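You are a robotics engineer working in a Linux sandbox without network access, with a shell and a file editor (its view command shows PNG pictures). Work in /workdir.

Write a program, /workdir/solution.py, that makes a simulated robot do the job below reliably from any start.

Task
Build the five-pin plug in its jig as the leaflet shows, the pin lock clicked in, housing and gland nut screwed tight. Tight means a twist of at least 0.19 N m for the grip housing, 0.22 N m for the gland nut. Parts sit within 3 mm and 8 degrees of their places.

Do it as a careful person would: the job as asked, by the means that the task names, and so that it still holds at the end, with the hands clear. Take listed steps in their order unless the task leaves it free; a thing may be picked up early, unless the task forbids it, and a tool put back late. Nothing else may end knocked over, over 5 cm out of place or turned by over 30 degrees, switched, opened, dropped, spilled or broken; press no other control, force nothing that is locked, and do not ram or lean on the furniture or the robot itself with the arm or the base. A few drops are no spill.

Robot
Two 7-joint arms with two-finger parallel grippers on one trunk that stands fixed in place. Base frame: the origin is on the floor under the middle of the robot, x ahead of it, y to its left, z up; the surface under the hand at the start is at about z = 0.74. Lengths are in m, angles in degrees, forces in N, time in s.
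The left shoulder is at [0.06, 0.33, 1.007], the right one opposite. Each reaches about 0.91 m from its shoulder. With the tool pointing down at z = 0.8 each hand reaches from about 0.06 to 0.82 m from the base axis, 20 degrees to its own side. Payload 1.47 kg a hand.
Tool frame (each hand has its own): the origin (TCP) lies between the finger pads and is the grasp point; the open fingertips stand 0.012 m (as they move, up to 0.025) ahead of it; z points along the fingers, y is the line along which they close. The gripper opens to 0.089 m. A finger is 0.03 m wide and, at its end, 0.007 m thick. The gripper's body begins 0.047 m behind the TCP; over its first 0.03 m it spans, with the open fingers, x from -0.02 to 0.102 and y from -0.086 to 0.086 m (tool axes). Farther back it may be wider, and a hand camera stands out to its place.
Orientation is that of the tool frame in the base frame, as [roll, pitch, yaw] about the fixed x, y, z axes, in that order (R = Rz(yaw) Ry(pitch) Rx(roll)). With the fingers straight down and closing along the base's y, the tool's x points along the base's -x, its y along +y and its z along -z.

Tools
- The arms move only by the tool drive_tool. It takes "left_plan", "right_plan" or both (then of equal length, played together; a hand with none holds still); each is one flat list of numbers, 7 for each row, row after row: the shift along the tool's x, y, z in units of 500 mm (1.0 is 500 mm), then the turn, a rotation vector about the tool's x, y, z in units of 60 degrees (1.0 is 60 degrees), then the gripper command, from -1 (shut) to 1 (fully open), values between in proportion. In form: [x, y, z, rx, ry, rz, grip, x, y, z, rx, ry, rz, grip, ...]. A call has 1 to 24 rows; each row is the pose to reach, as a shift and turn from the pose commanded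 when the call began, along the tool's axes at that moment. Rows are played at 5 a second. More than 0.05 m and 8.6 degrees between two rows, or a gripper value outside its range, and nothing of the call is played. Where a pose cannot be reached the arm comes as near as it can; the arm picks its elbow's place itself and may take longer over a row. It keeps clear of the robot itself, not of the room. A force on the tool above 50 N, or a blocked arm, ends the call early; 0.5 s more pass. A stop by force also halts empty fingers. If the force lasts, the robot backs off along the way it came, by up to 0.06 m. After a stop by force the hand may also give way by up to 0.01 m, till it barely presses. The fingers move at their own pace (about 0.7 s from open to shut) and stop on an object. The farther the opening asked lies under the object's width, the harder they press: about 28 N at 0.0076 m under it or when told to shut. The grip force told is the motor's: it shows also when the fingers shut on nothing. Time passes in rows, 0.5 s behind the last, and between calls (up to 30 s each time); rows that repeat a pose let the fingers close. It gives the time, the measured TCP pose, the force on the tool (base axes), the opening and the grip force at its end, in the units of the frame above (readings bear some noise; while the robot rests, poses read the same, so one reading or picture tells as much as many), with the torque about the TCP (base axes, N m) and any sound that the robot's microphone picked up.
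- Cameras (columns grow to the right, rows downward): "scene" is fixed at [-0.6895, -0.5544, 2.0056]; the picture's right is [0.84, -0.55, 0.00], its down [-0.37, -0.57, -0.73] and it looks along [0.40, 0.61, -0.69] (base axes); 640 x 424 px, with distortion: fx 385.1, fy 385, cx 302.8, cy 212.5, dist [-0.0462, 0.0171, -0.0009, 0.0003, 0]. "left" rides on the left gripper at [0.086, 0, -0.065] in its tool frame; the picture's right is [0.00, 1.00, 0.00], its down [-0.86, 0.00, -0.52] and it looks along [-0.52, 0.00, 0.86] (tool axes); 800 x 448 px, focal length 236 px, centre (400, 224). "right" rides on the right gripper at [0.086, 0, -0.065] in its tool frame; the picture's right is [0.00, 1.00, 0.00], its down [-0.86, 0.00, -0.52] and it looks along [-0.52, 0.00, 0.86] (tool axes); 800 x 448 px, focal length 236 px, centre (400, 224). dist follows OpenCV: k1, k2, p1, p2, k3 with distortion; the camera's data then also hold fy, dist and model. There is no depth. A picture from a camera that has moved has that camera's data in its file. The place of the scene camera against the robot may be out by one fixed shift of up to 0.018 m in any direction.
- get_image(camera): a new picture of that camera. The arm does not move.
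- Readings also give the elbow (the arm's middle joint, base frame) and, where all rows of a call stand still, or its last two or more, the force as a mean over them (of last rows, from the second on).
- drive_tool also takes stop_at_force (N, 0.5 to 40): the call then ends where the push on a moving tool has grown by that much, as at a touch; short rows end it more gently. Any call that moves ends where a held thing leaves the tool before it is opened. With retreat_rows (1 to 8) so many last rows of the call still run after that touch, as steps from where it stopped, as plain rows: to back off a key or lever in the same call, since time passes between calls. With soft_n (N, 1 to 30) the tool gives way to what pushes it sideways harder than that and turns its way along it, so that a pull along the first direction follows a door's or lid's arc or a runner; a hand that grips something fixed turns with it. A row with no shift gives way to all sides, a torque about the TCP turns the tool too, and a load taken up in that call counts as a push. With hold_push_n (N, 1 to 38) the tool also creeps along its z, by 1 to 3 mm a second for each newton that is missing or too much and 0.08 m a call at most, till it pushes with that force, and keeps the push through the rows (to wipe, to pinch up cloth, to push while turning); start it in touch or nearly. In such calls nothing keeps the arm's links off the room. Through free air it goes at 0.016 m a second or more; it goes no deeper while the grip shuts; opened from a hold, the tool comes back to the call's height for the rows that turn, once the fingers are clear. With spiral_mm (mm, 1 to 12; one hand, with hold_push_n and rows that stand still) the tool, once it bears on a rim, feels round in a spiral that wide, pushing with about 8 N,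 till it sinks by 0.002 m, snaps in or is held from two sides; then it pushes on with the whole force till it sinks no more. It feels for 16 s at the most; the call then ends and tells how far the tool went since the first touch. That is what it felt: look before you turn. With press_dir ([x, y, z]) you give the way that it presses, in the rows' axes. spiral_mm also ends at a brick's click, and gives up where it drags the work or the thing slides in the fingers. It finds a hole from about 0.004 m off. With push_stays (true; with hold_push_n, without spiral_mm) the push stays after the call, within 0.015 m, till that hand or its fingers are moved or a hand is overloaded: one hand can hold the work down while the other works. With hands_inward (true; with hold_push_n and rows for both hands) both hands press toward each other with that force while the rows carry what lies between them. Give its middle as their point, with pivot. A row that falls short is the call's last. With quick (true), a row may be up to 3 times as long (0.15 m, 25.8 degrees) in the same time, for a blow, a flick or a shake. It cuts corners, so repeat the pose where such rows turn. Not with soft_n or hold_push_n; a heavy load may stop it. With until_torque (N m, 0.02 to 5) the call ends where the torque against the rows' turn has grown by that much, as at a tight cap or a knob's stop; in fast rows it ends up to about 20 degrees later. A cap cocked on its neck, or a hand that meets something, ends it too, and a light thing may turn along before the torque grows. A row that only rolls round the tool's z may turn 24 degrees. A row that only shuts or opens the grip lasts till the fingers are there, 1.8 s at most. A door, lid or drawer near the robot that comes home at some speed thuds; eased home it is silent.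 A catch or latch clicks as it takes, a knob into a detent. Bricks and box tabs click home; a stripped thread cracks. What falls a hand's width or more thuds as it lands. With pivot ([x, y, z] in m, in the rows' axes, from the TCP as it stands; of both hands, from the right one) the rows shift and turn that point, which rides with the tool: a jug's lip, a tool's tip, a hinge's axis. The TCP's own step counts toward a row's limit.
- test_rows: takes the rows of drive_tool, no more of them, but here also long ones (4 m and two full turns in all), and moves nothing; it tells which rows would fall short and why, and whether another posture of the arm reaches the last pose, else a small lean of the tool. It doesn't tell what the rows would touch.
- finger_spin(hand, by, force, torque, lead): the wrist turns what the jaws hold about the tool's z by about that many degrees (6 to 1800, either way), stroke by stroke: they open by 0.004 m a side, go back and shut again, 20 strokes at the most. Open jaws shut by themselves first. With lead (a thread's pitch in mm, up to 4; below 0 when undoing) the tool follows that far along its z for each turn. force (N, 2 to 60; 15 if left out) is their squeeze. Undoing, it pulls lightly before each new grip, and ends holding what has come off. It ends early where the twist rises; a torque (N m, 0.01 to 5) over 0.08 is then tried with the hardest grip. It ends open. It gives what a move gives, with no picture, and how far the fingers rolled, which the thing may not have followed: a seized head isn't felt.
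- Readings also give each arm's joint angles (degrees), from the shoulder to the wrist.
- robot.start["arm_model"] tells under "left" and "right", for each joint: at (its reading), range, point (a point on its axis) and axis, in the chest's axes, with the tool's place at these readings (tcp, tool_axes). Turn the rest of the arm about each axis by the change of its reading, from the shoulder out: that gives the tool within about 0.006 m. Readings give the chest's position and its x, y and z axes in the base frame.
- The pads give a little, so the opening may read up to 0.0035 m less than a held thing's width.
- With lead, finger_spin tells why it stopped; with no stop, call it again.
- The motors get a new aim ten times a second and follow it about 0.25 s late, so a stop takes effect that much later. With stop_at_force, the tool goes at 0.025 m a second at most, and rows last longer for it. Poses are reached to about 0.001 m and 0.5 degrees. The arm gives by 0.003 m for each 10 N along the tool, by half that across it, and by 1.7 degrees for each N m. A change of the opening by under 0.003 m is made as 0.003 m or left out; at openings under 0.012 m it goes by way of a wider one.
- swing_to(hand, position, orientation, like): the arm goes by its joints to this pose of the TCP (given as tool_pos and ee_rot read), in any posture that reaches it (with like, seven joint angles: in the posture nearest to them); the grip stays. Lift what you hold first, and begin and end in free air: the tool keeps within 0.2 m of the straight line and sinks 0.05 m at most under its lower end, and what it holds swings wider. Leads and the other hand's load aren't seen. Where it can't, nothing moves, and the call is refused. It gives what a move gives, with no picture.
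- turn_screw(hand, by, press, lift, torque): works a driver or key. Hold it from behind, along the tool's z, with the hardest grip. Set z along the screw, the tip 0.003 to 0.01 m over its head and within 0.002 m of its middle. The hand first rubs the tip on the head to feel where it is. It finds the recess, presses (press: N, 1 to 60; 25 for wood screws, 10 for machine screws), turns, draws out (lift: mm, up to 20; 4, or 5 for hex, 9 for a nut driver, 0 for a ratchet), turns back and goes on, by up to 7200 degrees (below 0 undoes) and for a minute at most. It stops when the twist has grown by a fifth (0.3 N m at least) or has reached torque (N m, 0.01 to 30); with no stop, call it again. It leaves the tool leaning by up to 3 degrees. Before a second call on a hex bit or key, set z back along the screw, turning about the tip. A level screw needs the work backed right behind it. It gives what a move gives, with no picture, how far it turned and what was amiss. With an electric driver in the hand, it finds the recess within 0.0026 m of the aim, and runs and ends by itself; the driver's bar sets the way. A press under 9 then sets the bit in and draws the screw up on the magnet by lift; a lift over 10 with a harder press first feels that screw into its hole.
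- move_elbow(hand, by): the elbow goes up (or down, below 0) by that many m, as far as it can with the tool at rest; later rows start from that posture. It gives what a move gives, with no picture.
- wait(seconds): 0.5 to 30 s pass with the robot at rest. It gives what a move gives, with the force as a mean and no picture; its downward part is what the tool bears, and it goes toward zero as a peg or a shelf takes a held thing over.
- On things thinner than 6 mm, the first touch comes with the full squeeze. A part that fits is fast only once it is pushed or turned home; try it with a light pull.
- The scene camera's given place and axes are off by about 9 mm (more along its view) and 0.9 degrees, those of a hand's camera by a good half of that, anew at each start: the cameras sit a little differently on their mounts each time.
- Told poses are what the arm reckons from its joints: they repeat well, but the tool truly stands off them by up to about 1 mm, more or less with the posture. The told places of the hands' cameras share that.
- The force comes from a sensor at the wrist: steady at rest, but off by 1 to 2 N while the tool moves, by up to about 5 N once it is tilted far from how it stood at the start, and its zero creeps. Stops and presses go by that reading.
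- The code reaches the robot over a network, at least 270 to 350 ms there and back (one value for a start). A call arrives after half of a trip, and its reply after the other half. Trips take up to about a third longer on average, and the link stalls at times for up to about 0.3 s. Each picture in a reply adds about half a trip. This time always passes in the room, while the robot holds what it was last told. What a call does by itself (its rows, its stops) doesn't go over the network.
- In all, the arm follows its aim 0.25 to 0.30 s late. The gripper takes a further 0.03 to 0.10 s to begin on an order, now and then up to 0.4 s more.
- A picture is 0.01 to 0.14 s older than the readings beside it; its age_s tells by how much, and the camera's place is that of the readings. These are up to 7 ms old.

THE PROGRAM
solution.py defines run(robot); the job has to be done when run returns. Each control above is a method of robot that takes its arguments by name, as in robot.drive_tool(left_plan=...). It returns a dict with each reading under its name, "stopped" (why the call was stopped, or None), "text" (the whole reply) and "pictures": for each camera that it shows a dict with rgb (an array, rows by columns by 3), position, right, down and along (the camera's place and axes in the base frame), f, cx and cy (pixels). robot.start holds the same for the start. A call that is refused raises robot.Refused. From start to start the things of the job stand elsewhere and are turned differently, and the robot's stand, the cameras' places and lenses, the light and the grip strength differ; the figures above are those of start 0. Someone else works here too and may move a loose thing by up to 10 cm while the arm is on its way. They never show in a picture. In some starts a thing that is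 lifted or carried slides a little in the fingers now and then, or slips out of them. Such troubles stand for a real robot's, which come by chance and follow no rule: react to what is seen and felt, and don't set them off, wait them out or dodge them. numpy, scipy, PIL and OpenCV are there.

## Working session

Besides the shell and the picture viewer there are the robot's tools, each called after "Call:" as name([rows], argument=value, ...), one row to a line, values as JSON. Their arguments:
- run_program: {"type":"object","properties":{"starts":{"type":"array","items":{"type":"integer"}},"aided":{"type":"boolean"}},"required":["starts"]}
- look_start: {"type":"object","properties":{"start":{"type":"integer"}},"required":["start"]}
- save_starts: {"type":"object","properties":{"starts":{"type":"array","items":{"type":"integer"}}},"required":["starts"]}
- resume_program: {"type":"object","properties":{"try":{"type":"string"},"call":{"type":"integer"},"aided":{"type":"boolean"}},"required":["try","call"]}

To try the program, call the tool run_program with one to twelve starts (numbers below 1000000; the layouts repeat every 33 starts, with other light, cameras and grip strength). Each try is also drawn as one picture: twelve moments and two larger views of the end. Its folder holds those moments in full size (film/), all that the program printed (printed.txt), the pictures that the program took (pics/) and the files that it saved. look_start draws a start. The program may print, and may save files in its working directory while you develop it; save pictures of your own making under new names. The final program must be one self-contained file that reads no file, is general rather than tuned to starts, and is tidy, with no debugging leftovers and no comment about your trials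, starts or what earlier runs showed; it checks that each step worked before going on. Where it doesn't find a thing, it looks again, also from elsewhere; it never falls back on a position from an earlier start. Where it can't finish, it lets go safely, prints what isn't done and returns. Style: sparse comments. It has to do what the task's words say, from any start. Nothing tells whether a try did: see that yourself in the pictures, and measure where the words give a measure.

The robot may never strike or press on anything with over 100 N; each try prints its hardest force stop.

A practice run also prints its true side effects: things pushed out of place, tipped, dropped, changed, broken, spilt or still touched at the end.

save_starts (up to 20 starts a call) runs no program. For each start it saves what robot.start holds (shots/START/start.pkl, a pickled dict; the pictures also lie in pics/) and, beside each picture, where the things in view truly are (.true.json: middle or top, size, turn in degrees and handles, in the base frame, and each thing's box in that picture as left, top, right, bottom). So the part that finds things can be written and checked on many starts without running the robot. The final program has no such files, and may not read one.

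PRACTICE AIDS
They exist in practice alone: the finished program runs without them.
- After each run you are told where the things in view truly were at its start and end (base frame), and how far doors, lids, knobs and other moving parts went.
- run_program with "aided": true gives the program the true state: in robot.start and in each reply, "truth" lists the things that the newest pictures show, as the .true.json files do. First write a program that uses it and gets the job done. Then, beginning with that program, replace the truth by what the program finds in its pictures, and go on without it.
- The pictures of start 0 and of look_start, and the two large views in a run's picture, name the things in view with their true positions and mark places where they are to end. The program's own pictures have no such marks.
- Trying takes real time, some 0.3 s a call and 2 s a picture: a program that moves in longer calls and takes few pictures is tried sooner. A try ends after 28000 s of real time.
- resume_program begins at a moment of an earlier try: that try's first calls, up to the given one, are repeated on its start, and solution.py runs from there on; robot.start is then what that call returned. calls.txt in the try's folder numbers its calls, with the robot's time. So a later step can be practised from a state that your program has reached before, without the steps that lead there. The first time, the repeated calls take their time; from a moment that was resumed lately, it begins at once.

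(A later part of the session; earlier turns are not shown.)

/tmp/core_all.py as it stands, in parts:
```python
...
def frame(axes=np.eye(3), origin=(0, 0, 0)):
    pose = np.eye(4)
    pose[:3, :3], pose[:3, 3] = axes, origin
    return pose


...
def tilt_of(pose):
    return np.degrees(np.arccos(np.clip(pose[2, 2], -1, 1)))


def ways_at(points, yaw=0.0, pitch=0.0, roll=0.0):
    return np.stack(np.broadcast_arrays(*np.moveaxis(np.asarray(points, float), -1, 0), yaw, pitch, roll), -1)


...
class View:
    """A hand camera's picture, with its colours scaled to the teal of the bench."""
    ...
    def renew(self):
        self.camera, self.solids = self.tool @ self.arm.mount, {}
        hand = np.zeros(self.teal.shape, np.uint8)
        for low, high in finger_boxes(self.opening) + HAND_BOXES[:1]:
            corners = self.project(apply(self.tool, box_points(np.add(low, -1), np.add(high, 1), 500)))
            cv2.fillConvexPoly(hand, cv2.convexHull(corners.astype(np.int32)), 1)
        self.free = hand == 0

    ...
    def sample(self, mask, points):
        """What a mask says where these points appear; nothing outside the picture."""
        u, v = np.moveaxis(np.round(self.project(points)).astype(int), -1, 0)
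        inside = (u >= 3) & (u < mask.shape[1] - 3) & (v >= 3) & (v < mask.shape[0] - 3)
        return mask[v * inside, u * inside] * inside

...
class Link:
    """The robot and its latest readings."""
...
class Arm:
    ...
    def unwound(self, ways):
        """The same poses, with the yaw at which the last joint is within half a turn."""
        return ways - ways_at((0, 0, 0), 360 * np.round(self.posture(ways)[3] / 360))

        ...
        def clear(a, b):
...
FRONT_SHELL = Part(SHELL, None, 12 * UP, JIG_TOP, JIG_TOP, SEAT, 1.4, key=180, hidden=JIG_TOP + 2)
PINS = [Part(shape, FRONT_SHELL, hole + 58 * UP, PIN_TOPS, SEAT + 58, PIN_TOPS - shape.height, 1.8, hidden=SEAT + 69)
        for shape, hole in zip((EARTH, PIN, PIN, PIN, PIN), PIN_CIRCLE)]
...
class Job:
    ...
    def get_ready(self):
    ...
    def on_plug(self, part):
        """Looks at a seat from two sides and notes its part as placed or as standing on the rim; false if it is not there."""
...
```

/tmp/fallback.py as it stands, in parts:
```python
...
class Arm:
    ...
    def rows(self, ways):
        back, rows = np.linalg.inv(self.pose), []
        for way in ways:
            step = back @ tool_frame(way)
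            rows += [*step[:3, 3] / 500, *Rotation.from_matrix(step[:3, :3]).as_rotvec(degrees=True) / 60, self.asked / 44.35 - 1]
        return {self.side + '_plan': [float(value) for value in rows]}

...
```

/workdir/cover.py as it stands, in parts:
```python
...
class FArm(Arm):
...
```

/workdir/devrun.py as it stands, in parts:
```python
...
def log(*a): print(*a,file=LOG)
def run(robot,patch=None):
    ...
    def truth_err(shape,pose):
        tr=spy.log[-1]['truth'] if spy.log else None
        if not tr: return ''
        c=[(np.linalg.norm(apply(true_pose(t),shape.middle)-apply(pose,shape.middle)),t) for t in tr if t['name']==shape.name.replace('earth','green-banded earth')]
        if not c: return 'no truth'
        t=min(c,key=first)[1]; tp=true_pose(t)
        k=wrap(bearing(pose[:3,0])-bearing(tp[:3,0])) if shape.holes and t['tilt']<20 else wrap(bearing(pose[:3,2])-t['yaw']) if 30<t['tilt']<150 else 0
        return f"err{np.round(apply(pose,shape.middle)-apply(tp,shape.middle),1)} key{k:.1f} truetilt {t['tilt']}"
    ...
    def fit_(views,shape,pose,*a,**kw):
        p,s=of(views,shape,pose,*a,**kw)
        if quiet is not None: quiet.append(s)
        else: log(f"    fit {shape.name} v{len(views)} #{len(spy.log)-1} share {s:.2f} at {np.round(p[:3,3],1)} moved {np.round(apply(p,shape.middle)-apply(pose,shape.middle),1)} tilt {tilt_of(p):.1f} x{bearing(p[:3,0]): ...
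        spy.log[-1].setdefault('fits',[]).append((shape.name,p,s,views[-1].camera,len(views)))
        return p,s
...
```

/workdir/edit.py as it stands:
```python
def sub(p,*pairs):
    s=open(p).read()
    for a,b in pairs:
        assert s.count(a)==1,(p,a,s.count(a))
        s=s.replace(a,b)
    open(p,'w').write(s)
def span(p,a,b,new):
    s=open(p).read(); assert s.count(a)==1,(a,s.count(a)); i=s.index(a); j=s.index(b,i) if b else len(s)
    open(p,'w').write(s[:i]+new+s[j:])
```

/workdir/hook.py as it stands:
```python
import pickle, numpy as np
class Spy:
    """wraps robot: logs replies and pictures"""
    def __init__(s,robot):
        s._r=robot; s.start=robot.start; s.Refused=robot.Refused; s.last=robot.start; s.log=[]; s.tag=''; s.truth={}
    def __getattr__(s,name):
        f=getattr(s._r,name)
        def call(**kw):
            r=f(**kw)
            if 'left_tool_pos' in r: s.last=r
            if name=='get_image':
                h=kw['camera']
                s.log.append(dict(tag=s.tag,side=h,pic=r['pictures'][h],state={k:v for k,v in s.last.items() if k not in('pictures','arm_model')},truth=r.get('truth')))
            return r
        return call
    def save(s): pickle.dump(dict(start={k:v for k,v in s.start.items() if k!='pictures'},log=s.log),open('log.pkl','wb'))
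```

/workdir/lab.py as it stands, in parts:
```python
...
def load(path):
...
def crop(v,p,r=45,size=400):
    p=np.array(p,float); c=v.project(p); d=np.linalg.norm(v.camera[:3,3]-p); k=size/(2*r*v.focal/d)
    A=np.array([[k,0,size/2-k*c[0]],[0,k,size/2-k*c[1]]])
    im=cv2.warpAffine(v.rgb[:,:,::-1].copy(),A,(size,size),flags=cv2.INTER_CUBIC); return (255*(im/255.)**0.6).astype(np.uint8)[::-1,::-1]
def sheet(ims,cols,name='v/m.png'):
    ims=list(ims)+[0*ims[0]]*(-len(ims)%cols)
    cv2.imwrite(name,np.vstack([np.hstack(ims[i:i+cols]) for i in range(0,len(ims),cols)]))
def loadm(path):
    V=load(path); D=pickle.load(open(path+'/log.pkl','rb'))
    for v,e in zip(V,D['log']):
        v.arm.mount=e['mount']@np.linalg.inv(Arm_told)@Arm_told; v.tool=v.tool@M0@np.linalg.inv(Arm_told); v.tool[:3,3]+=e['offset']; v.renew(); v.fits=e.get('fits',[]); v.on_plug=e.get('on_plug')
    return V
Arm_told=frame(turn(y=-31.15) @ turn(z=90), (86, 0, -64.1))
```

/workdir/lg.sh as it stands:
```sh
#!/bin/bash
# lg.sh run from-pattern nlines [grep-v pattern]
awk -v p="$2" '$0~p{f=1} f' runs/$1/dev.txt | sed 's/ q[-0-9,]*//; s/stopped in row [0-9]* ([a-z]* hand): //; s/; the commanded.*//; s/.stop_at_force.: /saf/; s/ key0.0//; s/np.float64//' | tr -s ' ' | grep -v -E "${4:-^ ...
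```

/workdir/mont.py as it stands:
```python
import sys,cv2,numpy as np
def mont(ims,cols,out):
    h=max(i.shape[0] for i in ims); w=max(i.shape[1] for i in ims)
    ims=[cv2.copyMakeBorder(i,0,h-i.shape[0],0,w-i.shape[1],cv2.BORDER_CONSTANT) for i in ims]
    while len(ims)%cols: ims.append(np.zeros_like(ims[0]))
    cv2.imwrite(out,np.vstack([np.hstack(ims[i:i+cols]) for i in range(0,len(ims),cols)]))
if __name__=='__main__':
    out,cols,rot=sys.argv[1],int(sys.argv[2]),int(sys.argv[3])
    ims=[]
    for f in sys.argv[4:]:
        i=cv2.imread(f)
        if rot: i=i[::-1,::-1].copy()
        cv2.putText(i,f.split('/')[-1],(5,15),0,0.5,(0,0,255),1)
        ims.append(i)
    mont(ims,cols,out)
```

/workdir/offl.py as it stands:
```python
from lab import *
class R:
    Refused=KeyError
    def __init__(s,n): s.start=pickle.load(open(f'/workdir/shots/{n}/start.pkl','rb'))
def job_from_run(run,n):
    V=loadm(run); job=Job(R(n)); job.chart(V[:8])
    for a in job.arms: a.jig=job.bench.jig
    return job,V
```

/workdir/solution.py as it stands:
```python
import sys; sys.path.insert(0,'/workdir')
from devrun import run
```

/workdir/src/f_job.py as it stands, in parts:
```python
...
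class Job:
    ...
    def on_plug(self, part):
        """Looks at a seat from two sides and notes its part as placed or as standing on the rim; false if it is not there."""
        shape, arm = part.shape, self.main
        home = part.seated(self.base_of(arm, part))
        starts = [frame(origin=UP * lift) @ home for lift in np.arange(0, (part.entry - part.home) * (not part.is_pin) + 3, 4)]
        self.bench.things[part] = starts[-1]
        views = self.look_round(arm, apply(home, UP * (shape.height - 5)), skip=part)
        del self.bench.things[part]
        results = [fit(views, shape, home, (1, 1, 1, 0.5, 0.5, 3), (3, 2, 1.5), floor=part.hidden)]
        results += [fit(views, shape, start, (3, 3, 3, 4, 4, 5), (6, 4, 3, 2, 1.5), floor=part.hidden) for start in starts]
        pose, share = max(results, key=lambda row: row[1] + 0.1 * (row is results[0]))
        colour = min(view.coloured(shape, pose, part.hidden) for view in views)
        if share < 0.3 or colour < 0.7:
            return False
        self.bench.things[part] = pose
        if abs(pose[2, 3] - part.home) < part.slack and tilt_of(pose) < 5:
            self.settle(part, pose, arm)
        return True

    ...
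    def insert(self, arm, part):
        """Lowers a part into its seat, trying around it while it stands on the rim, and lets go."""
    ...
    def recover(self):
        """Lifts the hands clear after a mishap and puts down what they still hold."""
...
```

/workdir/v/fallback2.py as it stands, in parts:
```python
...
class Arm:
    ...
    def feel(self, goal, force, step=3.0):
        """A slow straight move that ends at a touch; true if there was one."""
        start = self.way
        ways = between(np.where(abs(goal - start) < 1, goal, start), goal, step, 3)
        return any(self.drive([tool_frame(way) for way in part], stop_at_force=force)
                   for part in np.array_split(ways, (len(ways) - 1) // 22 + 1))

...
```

```bash
cd /workdir; python - <<'E'
import json,glob,numpy as np
T=[l.split()[1] for l in open('runs/026_start63/calls.txt') if 'get_image' in l]
F=sorted(glob.glob('runs/026_start63/pics/*.json'))
print(len(T),len(F),F[:4])
for i,f in enumerate(F):
    d=json.load(open(f))
    if i==3: print(d)
    if 28<i<66: print(f.split('/')[-1][:-5],T[i-3] if i>=3 else '',np.round(np.array(d['position'])*1e3),end=' | ')
E
```

```text
89 92 ['runs/026_start63/pics/000_left.json', 'runs/026_start63/pics/000_right.json', 'runs/026_start63/pics/000_scene.json', 'runs/026_start63/pics/006_left.json']
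{'position': [0.4903, 0.3591, 1.1248], 'right': [-0.0015, -1.0, 0.0], 'down': [-0.9942, 0.0015, 0.1072], 'along': [-0.1072, 0.0001, -0.9942], 'f': 235.5, 'cx': 400.0, 'cy': 224.0, 'age_s': 0.038}
105_right 159.4 [678.  28. 954.] | 111_left 175.3 [795. 144. 994.] | 115_left 181.6 [750.  89. 957.] | 123_left 193.8 [ 719.  -95. 1013.] | 136_right 218.5 [ 725. -100.  970.] | 138_right 224.3 [665.  29. 969.] | 144_left 238.5 [798.  93. 988.] | 148_left 244.4 [761.  30. 952.] | 156_left 256.9 [ 730. -111. 1007.] | 169_right 280.1 [ 724. -123.  967.] | 171_right 285.5 [674.  15. 968.] | 178_left 302.2 [805. -36. 941.] | 182_left 308.6 [765. -44. 922.] | 190_left 324.4 [ 484. -240.  834.] | 199_left 338.1 [ 548. -133.  917.] | 203_left 342.7 [495. -88. 877.] | 210_left 356.3 [566. -37. 857.] | 221_right 377.7 [ 724. -124.  968.] | 224_right 383.0 [674.  15. 968.] | 229_left 397.6 [788. 162. 991.] | 233_left 403.8 [817. 106. 952.] | 239_left 413.8 [ 753.  -93. 1008.] | 252_right 439.4 [ 740. -119.  967.] | 254_right 445.6 [690.  21. 967.] | 260_left 458.6 [795. 173. 987.] | 263_left 464.8 [750. 119. 953.] | 270_left 475.8 [ 754.  -76. 1007.] | 281_right 500.1 [751. -92. 967.] | 284_right 505.2 [690.  37. 968.] | 288_left 518.5 [774. 262. 987.] | 291_left 524.0 [827. 207. 945.] | 298_left 534.9 [ 745.  -74. 1001.] | 309_right 560.3 [734. -86. 968.] | 312_right 565.5 [661.  40. 969.] | 315_right 573.3 [ 795. -264.  930.] | 318_right 578.4 [ 804. -276.  898.] | 325_right 590.8 [684.  37. 958.] | 
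```

```bash
cd /workdir; cat >> lab.py <<'E'
def loadp(path):
    """views from the pics of a plain run, calibrated anew"""
    from PIL import Image
    arms={h:types.SimpleNamespace(mount=Arm_told.copy(),gain=np.ones(3,np.float32),side=h) for h in('left','right')}; V={}
    for f in sorted(glob.glob(path+'/pics/*.json')):
        n,h=f.split('/')[-1][:-5].split('_')
        if n=='000' or h=='scene': continue
        p=json.load(open(f)); p['rgb']=np.array(Image.open(f[:-4]+'png').convert('RGB'))
        C=Rotation.from_matrix(np.array([p['right'],p['down'],p['along']]).T).as_matrix()
        v=View(arms[h],p,frame(C,np.array(p['position'])*1e3)@np.linalg.inv(Arm_told),70); v.rgb=p['rgb']; V[int(n)]=v
    return V
E
cat > t8.py <<'E'
from lab import *
V=loadp('runs/026_start63')
sheet([crop(V[i],[678,-52,820],45,400) for i in (156,169,171,210,221,224)],3)
E
python t8.py
```

```text
(no output)
```

View /workdir/v/m.png

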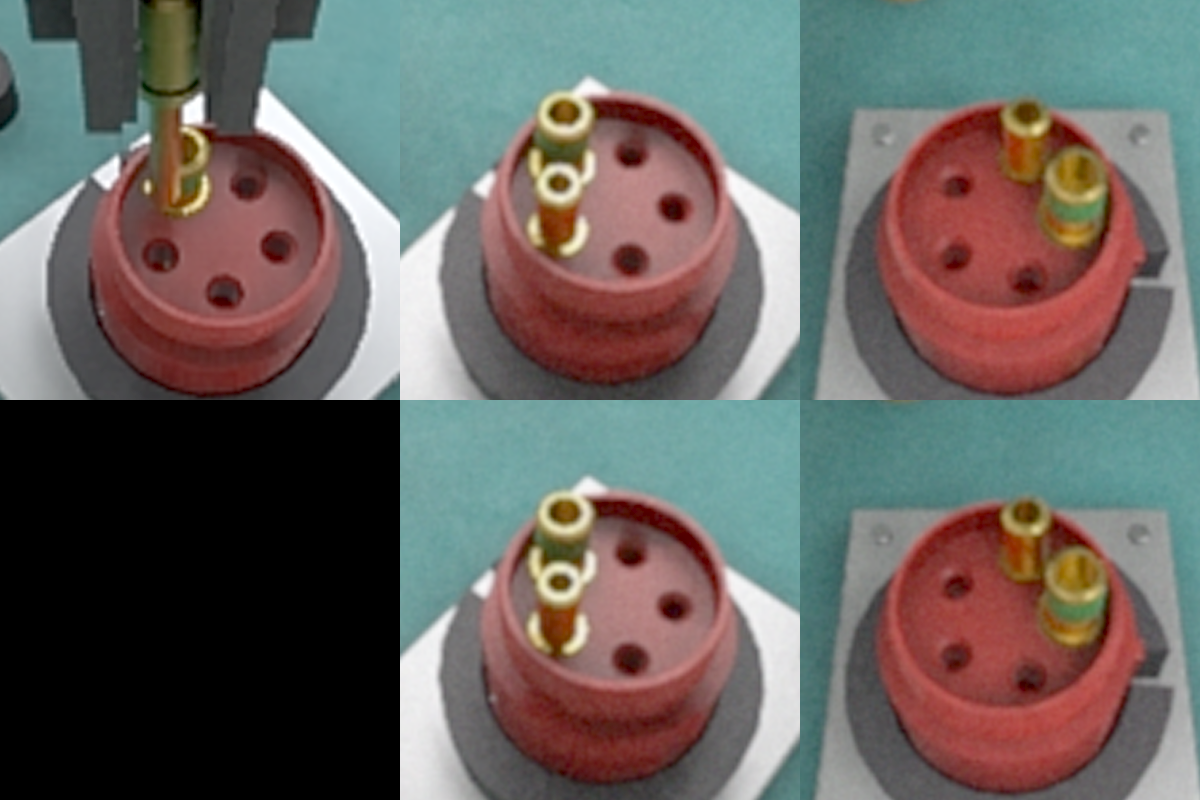

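```bash
cd /workdir; cat > replay.py <<'E'
from cover import *
import lab
def replay(path,n=0):
    V=loadp(path); job=Job(R(n)); job.arms=[FArm(job.link,s) for s in('left','right')]
    for a in job.arms:
        a._w=a.unwound(ways_at((360,580*a.sign,1050),180+40*a.sign)); a._o=88
        a.park=lambda b=None:0; a.travel=lambda *x,**k:0
        q=[v for k,v in sorted(V.items()) if v.arm.side==a.side]
        for v in q: v.arm=a
        def look(q=q): v=q.pop(0); v.renew(); return v
        a.look=look
    job.get_ready()
    for v in V.values(): v.renew()
    return job,V
def check(job,V,part,ids):
    job.look_round=lambda *a,**k:[V[i] for i in ids]
    return job.on_plug(part),part in job.placed
E
cat > t8.py <<'E'
from replay import *
job,V=replay('runs/026_start63'); print(sorted(V)[20:32])
of=fit
def f(*a,**k):
    p,s=of(*a,**k); print('  ',round(s,2),p[:3,3],round(tilt_of(p),1)); return p,s
lab.fit=f
ks=sorted(V); i=ks.index(105)
print(check(job,V,FRONT_SHELL,ks[i-1:i+1]))
print(check(job,V,PINS[1],(169,171))); print(check(job,V,PINS[1],(221,224)))
E
python t8.py | tail -9
```

```text
   0.35 [677.98 -49.19 769.85] 0.6
   0.33 [677.89 -49.32 775.26] 0.8
(True, True)
   0.67 [673.93 -63.85 759.74] 0.2
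   0.78 [675.96 -70.72 760.06] 5.7
(True, False)
   0.66 [673.75 -63.77 759.72] 0.2
   0.71 [674.23 -70.16 760.21] 5.1
(True, True)
```

```bash
cd /workdir; ./lg.sh 027_start7 'put_in ====.* earth' 200 'fit |brass [0-9]|colour' | grep -B7 -A3 '!!!'; for r in runs/02[0-5]*; do grep -H -B3 '!!!.*slipped' $r/dev.txt 2>/dev/null | sed 's/ q[-0-9,]*//' | tr -s ' ' | grep -v INHAND | cut -c6-210; done | head -50
```

```text
 . t360.3 l drive n10 [ 700.3 240.5 874.8 -269.9 0.2 0. ] F[0.1, -0.4, 0.0] Mz0.0 w19.6 g0.0 
 . t362.1 l drive n1 [ 700.4 239.2 873.8 -270.3 0.2 0. ] F[0.0, -0.2, -0.1] Mz0.0 w19.6 g0.1 
 . t363.2 l drive n1 [ 700.5 239.5 874.1 -270.2 0.2 0. ] F[0.1, -0.3, 0.1] Mz0.0 w19.6 g0.0 
 . t366.0 l drive n9 {saf6} [ 700.8 239.5 829. -270.3 0.1 0. ] F[0.1, 0.2, 0.0] Mz0.0 w19.6 g0.0 
 . t367.5 l drive n2 [ 700.8 239.7 829.1 -270.3 0.1 0. ] F[0.2, -0.1, 0.2] Mz0.0 w10.0 g25.7 
 . t369.5 l drive n5 [ 700.7 240.3 874.6 -270.3 0.1 0. ] F[0.2, -0.1, -0.1] Mz0.0 w0.0 g20.6 the held thing left the tool
 . t370.9 l drive n2 [ 700.8 240.2 874.6 -270.3 0.1 0. ] F[-0.1, -0.2, 0.0] Mz0.0 w10.0 g0.1 
!!! While putting in the brass pin: the brass pin slipped out of the fingers
 > t370.9 recover 
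 . t372.4 l drive n3 [ 700.6 239.9 915.1 -270.7 0.1 0. ] F[0.2, -0.2, 0.0] Mz0.0 w10.0 g0.0 
 > t372.4 put_in =========== brass pin
023_start0/dev.txt- . t427.7 r drive n3 [ 496.1 -219.5 799.4 -86. -44.9] F[-0.3, 0.1, -1.4] Mz-0.07 w49.1 g26.3 
023_start0/dev.txt- > t427.7 put_down grip housing [500. -40. 740.] tilt 0
023_start0/dev.txt- . t430.3 r drive n7 [499.1 -32.1 864.9 -90.2 -0.1] F[-0.1, -0.2, -0.4] Mz-0.02 w38.3 g0.2 stopped in row 7 (right hand): the held thing left the tool; the commanded pose is now the meas
023_start0/dev.txt:!!! grip housing: the grip housing slipped out of the fingers

023_start0/dev.txt- . t535.4 l drive n2 [ 438.9 102. 813.9 -209.9 0.1] F[0.1, -0.3, 0.1] Mz0.02 w46.8 g27.7 
023_start0/dev.txt- . t536.8 l drive n3 [ 438.2 101.9 843.9 -209.9 0.1] F[0.2, -0.2, -0.3] Mz0.02 w46.8 g27.9 
023_start0/dev.txt- . t538.5 l drive n6 [ 518.6 117.1 922.3 -209.9 0.5] F[0.3, -0.6, -0.2] Mz0.02 w39.2 g0.1 stopped in row 4 (left hand): the held thing left the tool; the commanded pose is now the measur
023_start0/dev.txt:!!! grip housing: the grip housing slipped out of the fingers
023_start6/dev.txt- . t134.8 r drive n3 [ 777.6 -71. 822.1 -160. -15.3] F[0.3, -0.8, -0.1] Mz0.04 w61.9 g22.2 
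023_start6/dev.txt- > t134.8 put_down front shell [520. 40. 740.] tilt 0
023_start6/dev.txt- . t136.9 r drive n3 [ 711.7 -94.3 852.2 -160. -15.3] F[0.0, -0.4, 0.2] Mz0.02 w52.8 g0.1 stopped in row 3 (right hand): the held thing left the tool; the commanded pose is now the measu
023_start6/dev.txt:!!! front shell: the front shell slipped out of the fingers
024_start1/dev.txt- . t138.8 l drive n1 [ 731.1 51.4 837.7 -209.9 -5. ] F[0.4, 0.2, -0.5] Mz-0.01 w56.0 g2.3 
024_start1/dev.txt- . t139.5 l drive n15 [ 731.2 51.5 837.8 -210.3 -5. ] F[0.4, 0.0, -0.5] Mz-0.01 w52.8 g0.1 stopped in row 1 (left hand): the held thing left the tool; the commanded pose is now the measu
024_start1/dev.txt- . t141.0 l drive n2 [ 731.2 51.6 837.8 -210.3 -5. ] F[0.4, 0.0, -0.5] Mz-0.01 w62.8 g0.1 
024_start1/dev.txt:!!! While putting in the front shell: the front shell slipped out of the fingers

024_start1/dev.txt- > t691.0 insert pin lock
024_start1/dev.txt- . t694.1 r drive n9 [ 628.1 -1.2 923. -140.8 -0. ] F[1.4, -0.5, -0.6] Mz-0.01 w2.0 g0.1 stopped in row 9 (right hand): the held thing left the tool; the commanded pose is now the measur
024_start1/dev.txt- . t695.7 r drive n2 [ 628.1 -0.9 923.3 -140.8 -0.1] F[1.4, -0.5, -0.3] Mz0.0 w12.0 g0.1 
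024_start1/dev.txt:!!! While putting in the pin lock: the pin lock slipped out of the fingers
025_start1/dev.txt- . t606.6 l drive n5 [ 402.6 -287.7 833. -342.7 -0. ] F[-0.8, -0.5, -1.0] Mz0.0 w49.1 g25.3 
025_start1/dev.txt- . t610.1 l drive n13 [ 469.6 -233.6 848.6 -247.7 0.2] F[0.0, -0.2, 0.0] Mz0.01 w38.7 g0.0 stopped in row 13 (left hand): the held thing left the tool; the commanded pose is now the meas
025_start1/dev.txt- . t611.6 l drive n2 [ 469.9 -233.5 848.8 -247.8 0.2] F[0.2, -0.2, -0.2] Mz0.01 w48.8 g0.1 
025_start1/dev.txt:!!! While putting in the grip housing: the grip housing slipped out of the fingers

025_start1/dev.txt- > t972.3 insert gland nut
025_start1/dev.txt- . t974.0 l drive n7 [ 594.5 91.7 879.9 -199.9 -0.3] F[-0.5, -0.5, -0.1] Mz0.0 w31.6 g0.0 stopped in row 4 (left hand): the held thing left the tool; the commanded pose is now the measur
025_start1/dev.txt- . t975.5 l drive n2 [ 594.5 91.5 880.1 -199.9 -0.3] F[-0.3, -0.7, -0.3] Mz0.0 w41.6 g0.1 
025_start1/dev.txt:!!! While putting in the gland nut: the gland nut slipped out of the fingers
025_start6/dev.txt- . t233.2 l drive n2 [ 750.1 258.5 934.7 -270. -0.1] F[0.0, 0.1, -0.6] Mz0.0 w12.3 g22.2 
025_start6/dev.txt- . t235.7 l drive n9 [ 684.3 95.4 935.4 -223.2 -0.3] F[0.1, -0.2, -0.3] Mz0.0 w2.4 g0.0 {'heard': 'thud'} stopped in row 8 (left hand): the held thing left the tool; the commanded pose i
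025_start6/dev.txt- . t237.2 l drive n2 [ 684.2 95.4 935.4 -223.3 -0.3] F[0.2, -0.1, -0.3] Mz0.0 w12.3 g0.1 
025_start6/dev.txt:!!! While putting in the earth pin: the earth pin slipped out of the fingers
025_start9/dev.txt- > t366.7 insert brass pin
025_start9/dev.txt- . t369.1 l drive n7 [ 647.3 -16.9 923.1 -270. 0.3] F[-0.7, -0.1, 0.9] Mz0.0 w0.0 g22.6 {'heard': 'thud'} stopped in row 7 (left hand): the held thing left the tool; the commanded pose i
025_start9/dev.txt- . t370.6 l drive n2 [ 647.6 -16.4 923.5 -269.9 0.3] F[-0.6, -0.3, 0.8] Mz0.01 w9.9 g0.1 
025_start9/dev.txt:!!! While putting in the brass pin: the brass pin slipped out of the fingers
```

```bash
cd /workdir; cat > /tmp/e.py <<'E'
import sys; sys.path.insert(0,'/workdir')
from edit import *
sub('src/f_job.py',("< part.slack and tilt_of(pose) < 5:","< part.slack and (part.is_pin or tilt_of(pose) < 5):"))
E
python /tmp/e.py
cat > exp3.py <<'E'
"""fault injection: every part is let go once in its first carry"""
from devrun import *
import devrun,os
def patch(job,spy,log):
    rng=np.random.default_rng(); due={}; clock={}; pending=[]
    oc=Link.call
    def call(s,control,**kw):
        for a in job.arms:
            k=a.side+'_plan'
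            if k in kw and a.load and 'stop_at_force' not in kw:
                p=a.load[0]; rows=np.array(kw[k]).reshape(-1,7)
                if p not in due: due[p]=rng.uniform(1.2,6); clock[p]=0
                i=int((due[p]-clock[p])/0.2); clock[p]+=0.2*len(rows)+1.0
                if i<len(rows):
                    i=max(i,0); rows=np.vstack([rows,rows[-1:],rows[-1:]])[:i+2]; rows[i:,6]=min(1,(a.opening+9)/44.35-1); kw[k]=list(map(float,rows.ravel())); due[p]=1e9
                    r=oc(s,control,**kw); log('!!! INJECT',p.name,np.round(a.way[:3]-job.bench.jig[:3,3])); pending[:]=[p]; return r
        r=oc(s,control,**kw)
        if control=='get_image' and pending:
            p=pending[0]
            for t in r.get('truth') or []:
                if t['name']==p.name.replace('earth','green-banded earth'):
                    c=np.array(t['centre'])*1e3-job.bench.jig[:3,3]
                    if p in PINS[1:] and t['tilt']<3 and (abs(c[2]-43)<2 or abs(c[2]-57)<2): continue
                    log('!!! LANDED',p.name,np.round(c),'tilt',t['tilt'],'yaw',t['yaw'],f'#{len(spy.log)-1}'); pending.clear(); break
        return r
    Link.call=call
    oa=Job.attempt
    def attempt(s,name,step):
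        ok=oa(s,name,step)
        if not ok: log('!!! GAVE UP',name)
        if not ok and 'pin' in name and 'lock' not in name:
            with suppress(Trouble): s.recover()
            return True
        return ok
    Job.attempt=attempt
    lab.print=lambda *a:log('!!!',*a)
def run(robot): devrun.run(robot,patch)
E
printf "import sys; sys.path.insert(0,'/workdir')\nfrom exp3 import run\n" > solution.py
cat > ev2.sh <<'E'
#!/bin/bash
for r in runs/$1*; do echo "== $r $(tail -1 $r/dev.txt)"; grep -E "!!!|Error" $r/dev.txt | grep -v "slipped out" | sed 's/!!! //; s/While putting in the [a-z ]*: /> /' | tr -s ' ' | uniq -c | sed 's/^ *1 //; s/^ *//' | tr '\n' ';' | sed 's/;INJECT/\nINJECT/g; s/LANDED [a-z ]*/→/g; s/INJECT //g' | cut -c1-260; echo; done
E
chmod +x ev2.sh
```

```text
(no output)
```

Call:
run_program(starts=[0,1,5,8], aided=true)

```text
start 0: the program ran to its end; ended at 1466 s after 707 calls; force stops 0; side effects: none; picture: runs/028_start0/film.png
truly, at the start (base frame, m): front shell middle [0.486, 0.105, 0.774], turned -165.0 degrees; brass pin middle [0.7, 0.37, 0.783], turned -90.0 degrees; brass pin middle [0.7, 0.34, 0.783], turned -90.0 degrees; green-banded earth pin middle [0.7, 0.31, 0.785], turned -90.0 degrees; brass pin middle [0.7, 0.28, 0.783], turned -90.0 degrees; brass pin middle [0.7, 0.25, 0.783], turned -90.0 degrees; cord seal middle [0.571, -0.288, 0.75], turned -40.0 degrees; clamp ring middle [0.811, -0.118, 0.747], turned -174.0 degrees; pin lock middle [0.758, -0.209, 0.76], turned -27.0 degrees; grip housing middle [0.496, -0.2, 0.766], turned -85.0 degrees; gland nut middle [0.626, -0.13, 0.756], turned -93.0 degrees
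truly, at the end (base frame, m): front shell middle [0.636, 0.105, 0.798], turned -79.0 degrees; brass pin middle [0.7, 0.37, 0.783], turned -90.0 degrees; brass pin middle [0.7, 0.34, 0.783], turned -90.0 degrees; green-banded earth pin middle [0.7, 0.31, 0.785], turned -90.0 degrees; brass pin middle [0.7, 0.28, 0.783], turned -90.0 degrees; brass pin middle [0.7, 0.25, 0.783], turned -90.0 degrees; cord seal middle [0.571, -0.288, 0.75], turned -40.0 degrees; clamp ring middle [0.811, -0.118, 0.747], turned -174.0 degrees; pin lock middle [0.758, -0.209, 0.76], turned -27.0 degrees; grip housing middle [0.496, -0.2, 0.766], turned -85.0 degrees; gland nut middle [0.626, -0.13, 0.756], turned -93.0 degrees; scrap tray middle [0.64, -0.58, 0.755], turned -90.0 degrees

start 1: the program ran to its end; ended at 1891 s after 822 calls; force stops 0; side effects: none; picture: runs/028_start1/film.png
truly, at the start (base frame, m): front shell middle [0.734, 0.049, 0.774], turned 21.0 degrees; brass pin middle [0.7, 0.27, 0.783], turned -90.0 degrees; brass pin middle [0.7, 0.24, 0.783], turned -90.0 degrees; green-banded earth pin middle [0.7, 0.21, 0.785], turned -90.0 degrees; brass pin middle [0.7, 0.18, 0.783], turned -90.0 degrees; brass pin middle [0.7, 0.15, 0.783], turned -90.0 degrees; cord seal middle [0.759, -0.334, 0.75], turned -8.0 degrees; clamp ring middle [0.432, -0.06, 0.747], turned -161.0 degrees; pin lock middle [0.667, -0.264, 0.76], turned -149.0 degrees; grip housing middle [0.421, -0.283, 0.766], turned -163.0 degrees; gland nut middle [0.617, 0.135, 0.756], turned 125.0 degrees
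truly, at the end (base frame, m): front shell middle [0.628, 0.0, 0.786], turned -90.0 degrees; cord seal middle [0.629, 0.0, 0.908], turned -5.0 degrees; clamp ring middle [0.629, 0.0, 0.914], turned -38.0 degrees; grip housing middle [0.63, 0.0, 0.855], turned 125.0 degrees; gland nut middle [0.63, 0.0, 0.909], turned 85.0 degrees; scrap tray middle [0.64, -0.68, 0.755], turned -90.0 degrees

start 5: the program ran to its end; ended at 1401 s after 613 calls; force stops 0; side effects: none; picture: runs/028_start5/film.png
truly, at the start (base frame, m): front shell middle [0.575, 0.182, 0.774], turned -47.0 degrees; brass pin middle [0.7, 0.27, 0.783], turned -90.0 degrees; brass pin middle [0.7, 0.24, 0.783], turned -90.0 degrees; green-banded earth pin middle [0.7, 0.21, 0.785], turned -90.0 degrees; brass pin middle [0.7, 0.18, 0.783], turned -90.0 degrees; brass pin middle [0.7, 0.15, 0.783], turned -90.0 degrees; cord seal middle [0.696, 0.071, 0.75], turned 35.0 degrees; clamp ring middle [0.629, -0.324, 0.747], turned -172.0 degrees; pin lock middle [0.703, -0.109, 0.76], turned 84.0 degrees; grip housing middle [0.585, -0.141, 0.766], turned 178.0 degrees; gland nut middle [0.672, -0.218, 0.756], turned 28.0 degrees; two-way adapter middle [0.568, 0.871, 0.749], turned 10.0 degrees
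truly, at the end (base frame, m): front shell middle [0.628, 0.0, 0.786], turned -91.0 degrees; brass pin middle [0.625, 0.014, 0.797], turned -17.0 degrees; brass pin middle [0.642, 0.009, 0.797], turned -77.0 degrees; green-banded earth pin middle [0.615, 0.0, 0.795], turned -10.0 degrees; brass pin middle [0.642, -0.009, 0.797], turned -67.0 degrees; brass pin middle [0.625, -0.015, 0.797], turned 102.0 degrees; cord seal middle [0.696, 0.071, 0.75], turned 35.0 degrees; clamp ring middle [0.629, -0.324, 0.747], turned -172.0 degrees; pin lock middle [0.671, -0.12, 0.754], turned -174.0 degrees; grip housing middle [0.498, -0.156, 0.766], turned 134.0 degrees; gland nut middle [0.521, -0.3, 0.756], turned -13.0 degrees; scrap tray middle [0.64, -0.68, 0.755], turned -90.0 degrees

start 8: the program ran to its end; ended at 2275 s after 1111 calls; force stops 0; side effects: none; picture: runs/028_start8/film.png
truly, at the start (base frame, m): front shell middle [0.48, -0.052, 0.774], turned -173.0 degrees; brass pin middle [0.7, 0.17, 0.783], turned -90.0 degrees; brass pin middle [0.7, 0.14, 0.783], turned -90.0 degrees; green-banded earth pin middle [0.7, 0.11, 0.785], turned -90.0 degrees; brass pin middle [0.7, 0.08, 0.783], turned -90.0 degrees; brass pin middle [0.7, 0.05, 0.783], turned -90.0 degrees; cord seal middle [0.659, 0.009, 0.75], turned -37.0 degrees; clamp ring middle [0.506, -0.15, 0.747], turned 162.0 degrees; pin lock middle [0.481, -0.437, 0.76], turned -173.0 degrees; grip housing middle [0.592, -0.27, 0.766], turned 111.0 degrees; gland nut middle [0.756, -0.197, 0.756], turned 36.0 degrees; two-way adapter middle [0.568, 0.771, 0.749], turned 10.0 degrees
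truly, at the end (base frame, m): front shell middle [0.628, -0.1, 0.786], turned -90.0 degrees; green-banded earth pin middle [0.727, 0.046, 0.746], turned 150.0 degrees; cord seal middle [0.63, -0.101, 0.908], turned -24.0 degrees; clamp ring middle [0.63, -0.101, 0.914], turned 155.0 degrees; grip housing middle [0.63, -0.101, 0.855], turned -92.0 degrees; gland nut middle [0.63, -0.101, 0.909], turned 8.0 degrees; two-way adapter middle [0.568, 0.771, 0.749], turned 10.0 degrees
```

```bash
cd /workdir; ./ev2.sh 028
```

```text
== runs/028_start0 real 613
front shell [-0. 1. 97.];→[ 6. 6. 58.] tilt 65 yaw -79.0 #24;> the front shell could not be put in;> the front shell cannot be reached;> the front shell could not be put in;> the front shell cannot be reached;> the front shell could not be put in;GAVE UP putti

== runs/028_start1 real 733
front shell [35. 17. 99.];→[118. 138. 34.] tilt 90 yaw 173.0 #24
earth pin [ -3. 30. 195.];→[-36. 114. 7.] tilt 86 yaw -102.0 #44
brass pin [ -5. -15. 183.]
brass pin [ 21. 24. 180.];→[78. 70. 6.] tilt 86 yaw -157.0 #68
brass pin [ 12. 7. 156.];→[ -4. 15. 145.] tilt 1 yaw -100.0 #109
brass pin [ -5. 13. 157.]
pin lock [ 12. -88. 149.];→[ 19. -137. 21.] tilt 0 yaw -122.0 #114
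grip housing [-200. -259. 102.];→[-215. -276. 27.] tilt 99 yaw -141.0 #131
cord seal [ 0. 1. 216.];→[ 1. 0. 169.] tilt 0 yaw -4.0 #165
clamp ring [-20. 12. 228.];→[-270. -6. 8.] tilt 180 yaw -38.0 #169
gland nut [-61. 34. 250.];→[-174. 92. 17.] tilt 0 yaw 120.0 #186;

== runs/028_start5 real 616
front shell [ 0. 0. 90.];→[ 1. -9. 57.] tilt 27 yaw -91.0 #25;> the right arm does not reach its goal
earth pin [-15. 0. 187.];→[-16. -1. 54.] tilt 0 yaw -9.0 #68
brass pin [ 33. 68. 170.];→[ 9. 113. 5.] tilt 86 yaw -69.0 #72
brass pin [ 12. -9. 157.];→[ 12. 9. 142.] tilt 0 yaw -80.0 #96
brass pin [ 13. 7. 157.];→[ -4. 16. 143.] tilt 0 yaw -100.0 #101
brass pin [ -4. 14. 183.]
pin lock [ 37. -57. 147.];→[ 39. -120. 14.] tilt 118 yaw -176.0 #106;> the fingers met something above the pin lock
grip housing [-140. -182. 107.];→[-132. -156. 26.] tilt 99 yaw 134.0 #131
gland nut [ -19. -251. 55.];→[ 37. -217. 16.] tilt 0 yaw -13.0 #143;2 > the pin lock cannot be reached;GAVE UP putting in the pin lock;Not done: putting in the pin lock, clicking the pin lock in, putting in the grip housing, tightening the grip housing, puttin

== runs/028_start8 real 946
front shell [-75. 24. 97.];→[-94. 31. 34.] tilt 0 yaw -141.0 #24;> the front shell does not go in
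earth pin [ 46. 153. 194.];→[ 97. 147. 6.] tilt 86 yaw 150.0 #59
cord seal [-29. 134. 55.];→[ 29. 110. 10.] tilt 0 yaw -33.0 #73;4 > the earth pin cannot be reached;GAVE UP putting in the earth pin
brass pin [ 15. 33. 179.];→[ 42. 101. 10.] tilt 78 yaw -146.0 #126
brass pin [ 10. -6. 157.];→[ 13. 12. 143.] tilt 0 yaw -40.0 #153
brass pin [ 8. 11. 189.];→[103. -41. 5.] tilt 86 yaw 55.0 #154
brass pin [ -5. 14. 183.]
pin lock [-122. -233. 105.];→[-135. -280. 20.] tilt 0 yaw -162.0 #193
grip housing [ 30. -346. 118.];→[ 27. -318. 26.] tilt 99 yaw 125.0 #210
clamp ring [ -0. 1. 210.];→[ 0. -0. 174.] tilt 0 yaw 156.0 #250
gland nut [ 34. -66. 238.];→[106. -44. 16.] tilt 180 yaw -123.0 #254;
```

```bash
cd /workdir; cat > t8.py <<'E'
from lab import *
ims=[]
def best(V,p,lo,hi,n=2):
    c=[(np.linalg.norm(v.camera[:3,3]-p),i) for i,v in enumerate(V) if lo<=i<hi and v.sample(v.free,np.array([p]))[0]]
    return [i for _,i in sorted(c)[:n]]
V=loadm('runs/028_start0'); p=np.array([636,105,798.]); ims+=[crop(V[i],p,70) for i in (24,25)]
V=loadm('runs/028_start5'); p=np.array([631,-9,797.]); ims+=[crop(V[i],p,70) for i in (25,26)]
p=np.array([671,-120,754.]); b=best(V,p,106,len(V),1)+best(V,p,len(V)-10,len(V),1); ims+=[crop(V[i],p,70) for i in b]; print(b)
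V=loadm('runs/028_start8'); p=np.array([727,46,746.]); b=best(V,p,59,120,2); ims+=[crop(V[i],p,70) for i in b]; print(b)
sheet(ims,4)
E
python t8.py; ./lg.sh 028_start5 'LANDED pin lock' 400 'fit |brass [0-9]|colour' | grep -A14 'pick pin lock' | head -20;  ./lg.sh 028_start8 'LANDED front' 400 'fit (cord|clamp)|colour' | grep -B60 'does not go' | grep -E "INHAND|fit|grasp" | tail -14
```

```text
 > t960.6 pick pin lock [ 667. -136. 763.] tilt 118
 . t967.6 l drive n14 [ 359.8 580.2 1050.1 -139.8 0.1 0. ] F[0.3, 0.1, -1.0] Mz-0.01 w88.7 g0.1 
 . t969.3 r drive n2 [ 359.8 -580. 1050.1 -220.1 -0.1 0. ] F[-0.2, -0.5, -0.3] Mz-0.02 w60.0 g0.1 
 . t973.7 r drive n17 [ 663. -113.6 853. -170. -0. 0. ] F[0.2, -0.6, 0.0] Mz-0.03 w60.0 g0.0 
 grasp pin lock: ('right', array([ 673.2, -105.4, 771.3, -94.7, 10. , -8. ]), (45.4), array([ 526., -291., 755.]), 40) 0.1s
 . t976.7 r drive n2 [ 661.9 -113.5 852.2 -170. -0.1 0. ] F[-0.2, -0.5, -0.3] Mz-0.03 w22.0 g0.1 
 . t979.8 r drive n11 [ 677.8 -105. 815.3 -94.7 10. -8.1] F[-0.2, -0.4, 0.1] Mz-0.03 w22.0 g0.1 
 . t981.5 r drive n1 [ 679.4 -105.6 817.2 -94.7 9.9 -8.1] F[-0.4, -0.2, 0.0] Mz-0.02 w22.0 g0.0 
 . t982.6 r drive n1 [ 679.4 -105.5 817.1 -94.7 9.9 -8.1] F[-0.4, -0.5, 0.0] Mz-0.03 w22.0 g0.0 
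 . t983.8 r drive n1 [ 680.4 -105.5 817.4 -94.7 9.9 -8.1] F[-0.2, -0.4, 0.5] Mz-0.03 w22.0 g0.0 
 . t985.9 r drive n10 {saf6} [ 677.9 -103.9 801.2 -94.8 9.9 -8.1] F[0.1, 0.0, 1.0] Mz-0.02 w22.0 g0.3 TOUCH
!!! While putting in the pin lock: the fingers met something above the pin lock
 > t985.9 recover 
 . t987.9 r drive n6 [ 685.2 -104.7 860.9 -94.7 9.7 -8.1] F[-0.1, -0.9, -0.2] Mz-0.05 w22.0 g0.1 
 > t987.9 put_in =========== pin lock
--
 > t1032.7 pick pin lock [ 671. -136. 763.] tilt 118
 . t1039.7 l drive n14 [ 359.3 581.1 1050.5 -139.8 -0. 0. ] F[0.5, -0.3, -0.6] Mz-0.01 w88.7 g0.1 
 . t1041.5 l swing n0 [ 359.6 580.2 1050.2 -139.8 -0.1 0. ] F[0.4, -0.1, -0.8] Mz0.01 w88.7 g0.0 
 . t1043.1 r drive n2 [ 359.9 -580. 1050.2 -219.8 0.2 0. ] F[-0.2, -0.5, -0.1] Mz-0.04 w60.0 g0.0 
 fit jig v1 #37 share 0.88 at [ 630. -100.2 739.8] moved [-0.1 0.1 -0. ] tilt 0.0 x-0.1 
 > INHAND front shell slid=False before err[-0.3 -0.7 0.2] key-6.2 truetilt 1 after err[-0.3 -0.6 0.3] key-6.2 truetilt 1 d[ 0.1 -0. -0.1] r-0.3 shares 0.46 0.47
 fit jig v1 #38 share 0.94 at [ 629.8 -100.6 739.7] moved [-0.3 -0.2 -0.1] tilt 0.0 x-0.1 bash:  5630 Killed                     python t8.py
```

View /workdir/v/m.png

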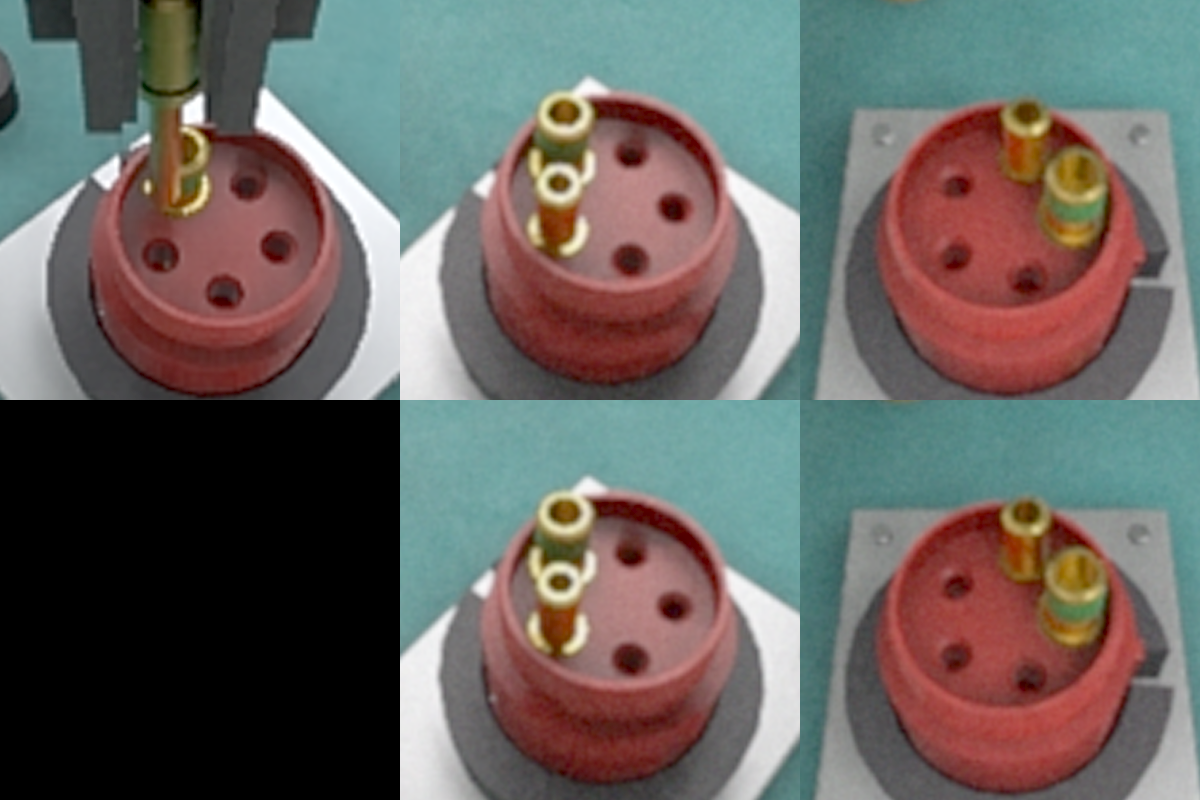

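```bash
cd /workdir; cat >> lab.py <<'E'
class Log:
    """lazy views of a dev run"""
    def __init__(s,run):
        s.E=pickle.load(open(f'/workdir/runs/{run}/log.pkl','rb'))['log']; s.c={}
        s.arms={h:types.SimpleNamespace(mount=None,gain=np.ones(3,np.float32),side=h) for h in('left','right')}
    def __len__(s): return len(s.E)
    def __getitem__(s,i):
        if i not in s.c:
            e=s.E[i]; p=e['pic']; a=s.arms[e['side']]; a.mount=e['mount']
            C=Rotation.from_matrix(np.array([p['right'],p['down'],p['along']]).T).as_matrix()
            tool=frame(C,np.array(p['position'])*1e3)@np.linalg.inv(Arm_told); tool[:3,3]+=e['offset']
            v=View(a,p,tool,e['state'][e['side']+'_width']*1e3); v.tag,v.truth,v.rgb,v.fits,v.on_plug=e['tag'],e['truth'],p['rgb'],e.get('fits',[]),e.get('on_plug')
            if len(s.c)>25: s.c.pop(next(iter(s.c)))
            s.c[i]=v
        return s.c[i]
    def near(s,p,lo,hi,n=2):
        c=sorted((np.linalg.norm(np.array(e['pic']['position'])*1e3-p),i) for i,e in enumerate(s.E) if lo<=i<hi)
        return [i for _,i in c[:n+6] if s[i].sample(s[i].free,np.array([p]))[0]][:n]
E
cat > t8.py <<'E'
from lab import *
ims=[]
V=Log('028_start0'); p=np.array([636,105,798.]); ims+=[crop(V[i],p,70) for i in (24,25)]
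V=Log('028_start5'); p=np.array([631,-9,797.]); ims+=[crop(V[i],p,70) for i in (25,26)]
p=np.array([671,-120,754.]); b=V.near(p,106,len(V),2); ims+=[crop(V[i],p,70) for i in b]; print(b)
V=Log('028_start8'); p=np.array([727,46,746.]); b=V.near(p,59,120,2); ims+=[crop(V[i],p,70) for i in b]; print(b)
sheet(ims,4)
E
python t8.py
```

```text
[117, 154]
[72, 86]
```

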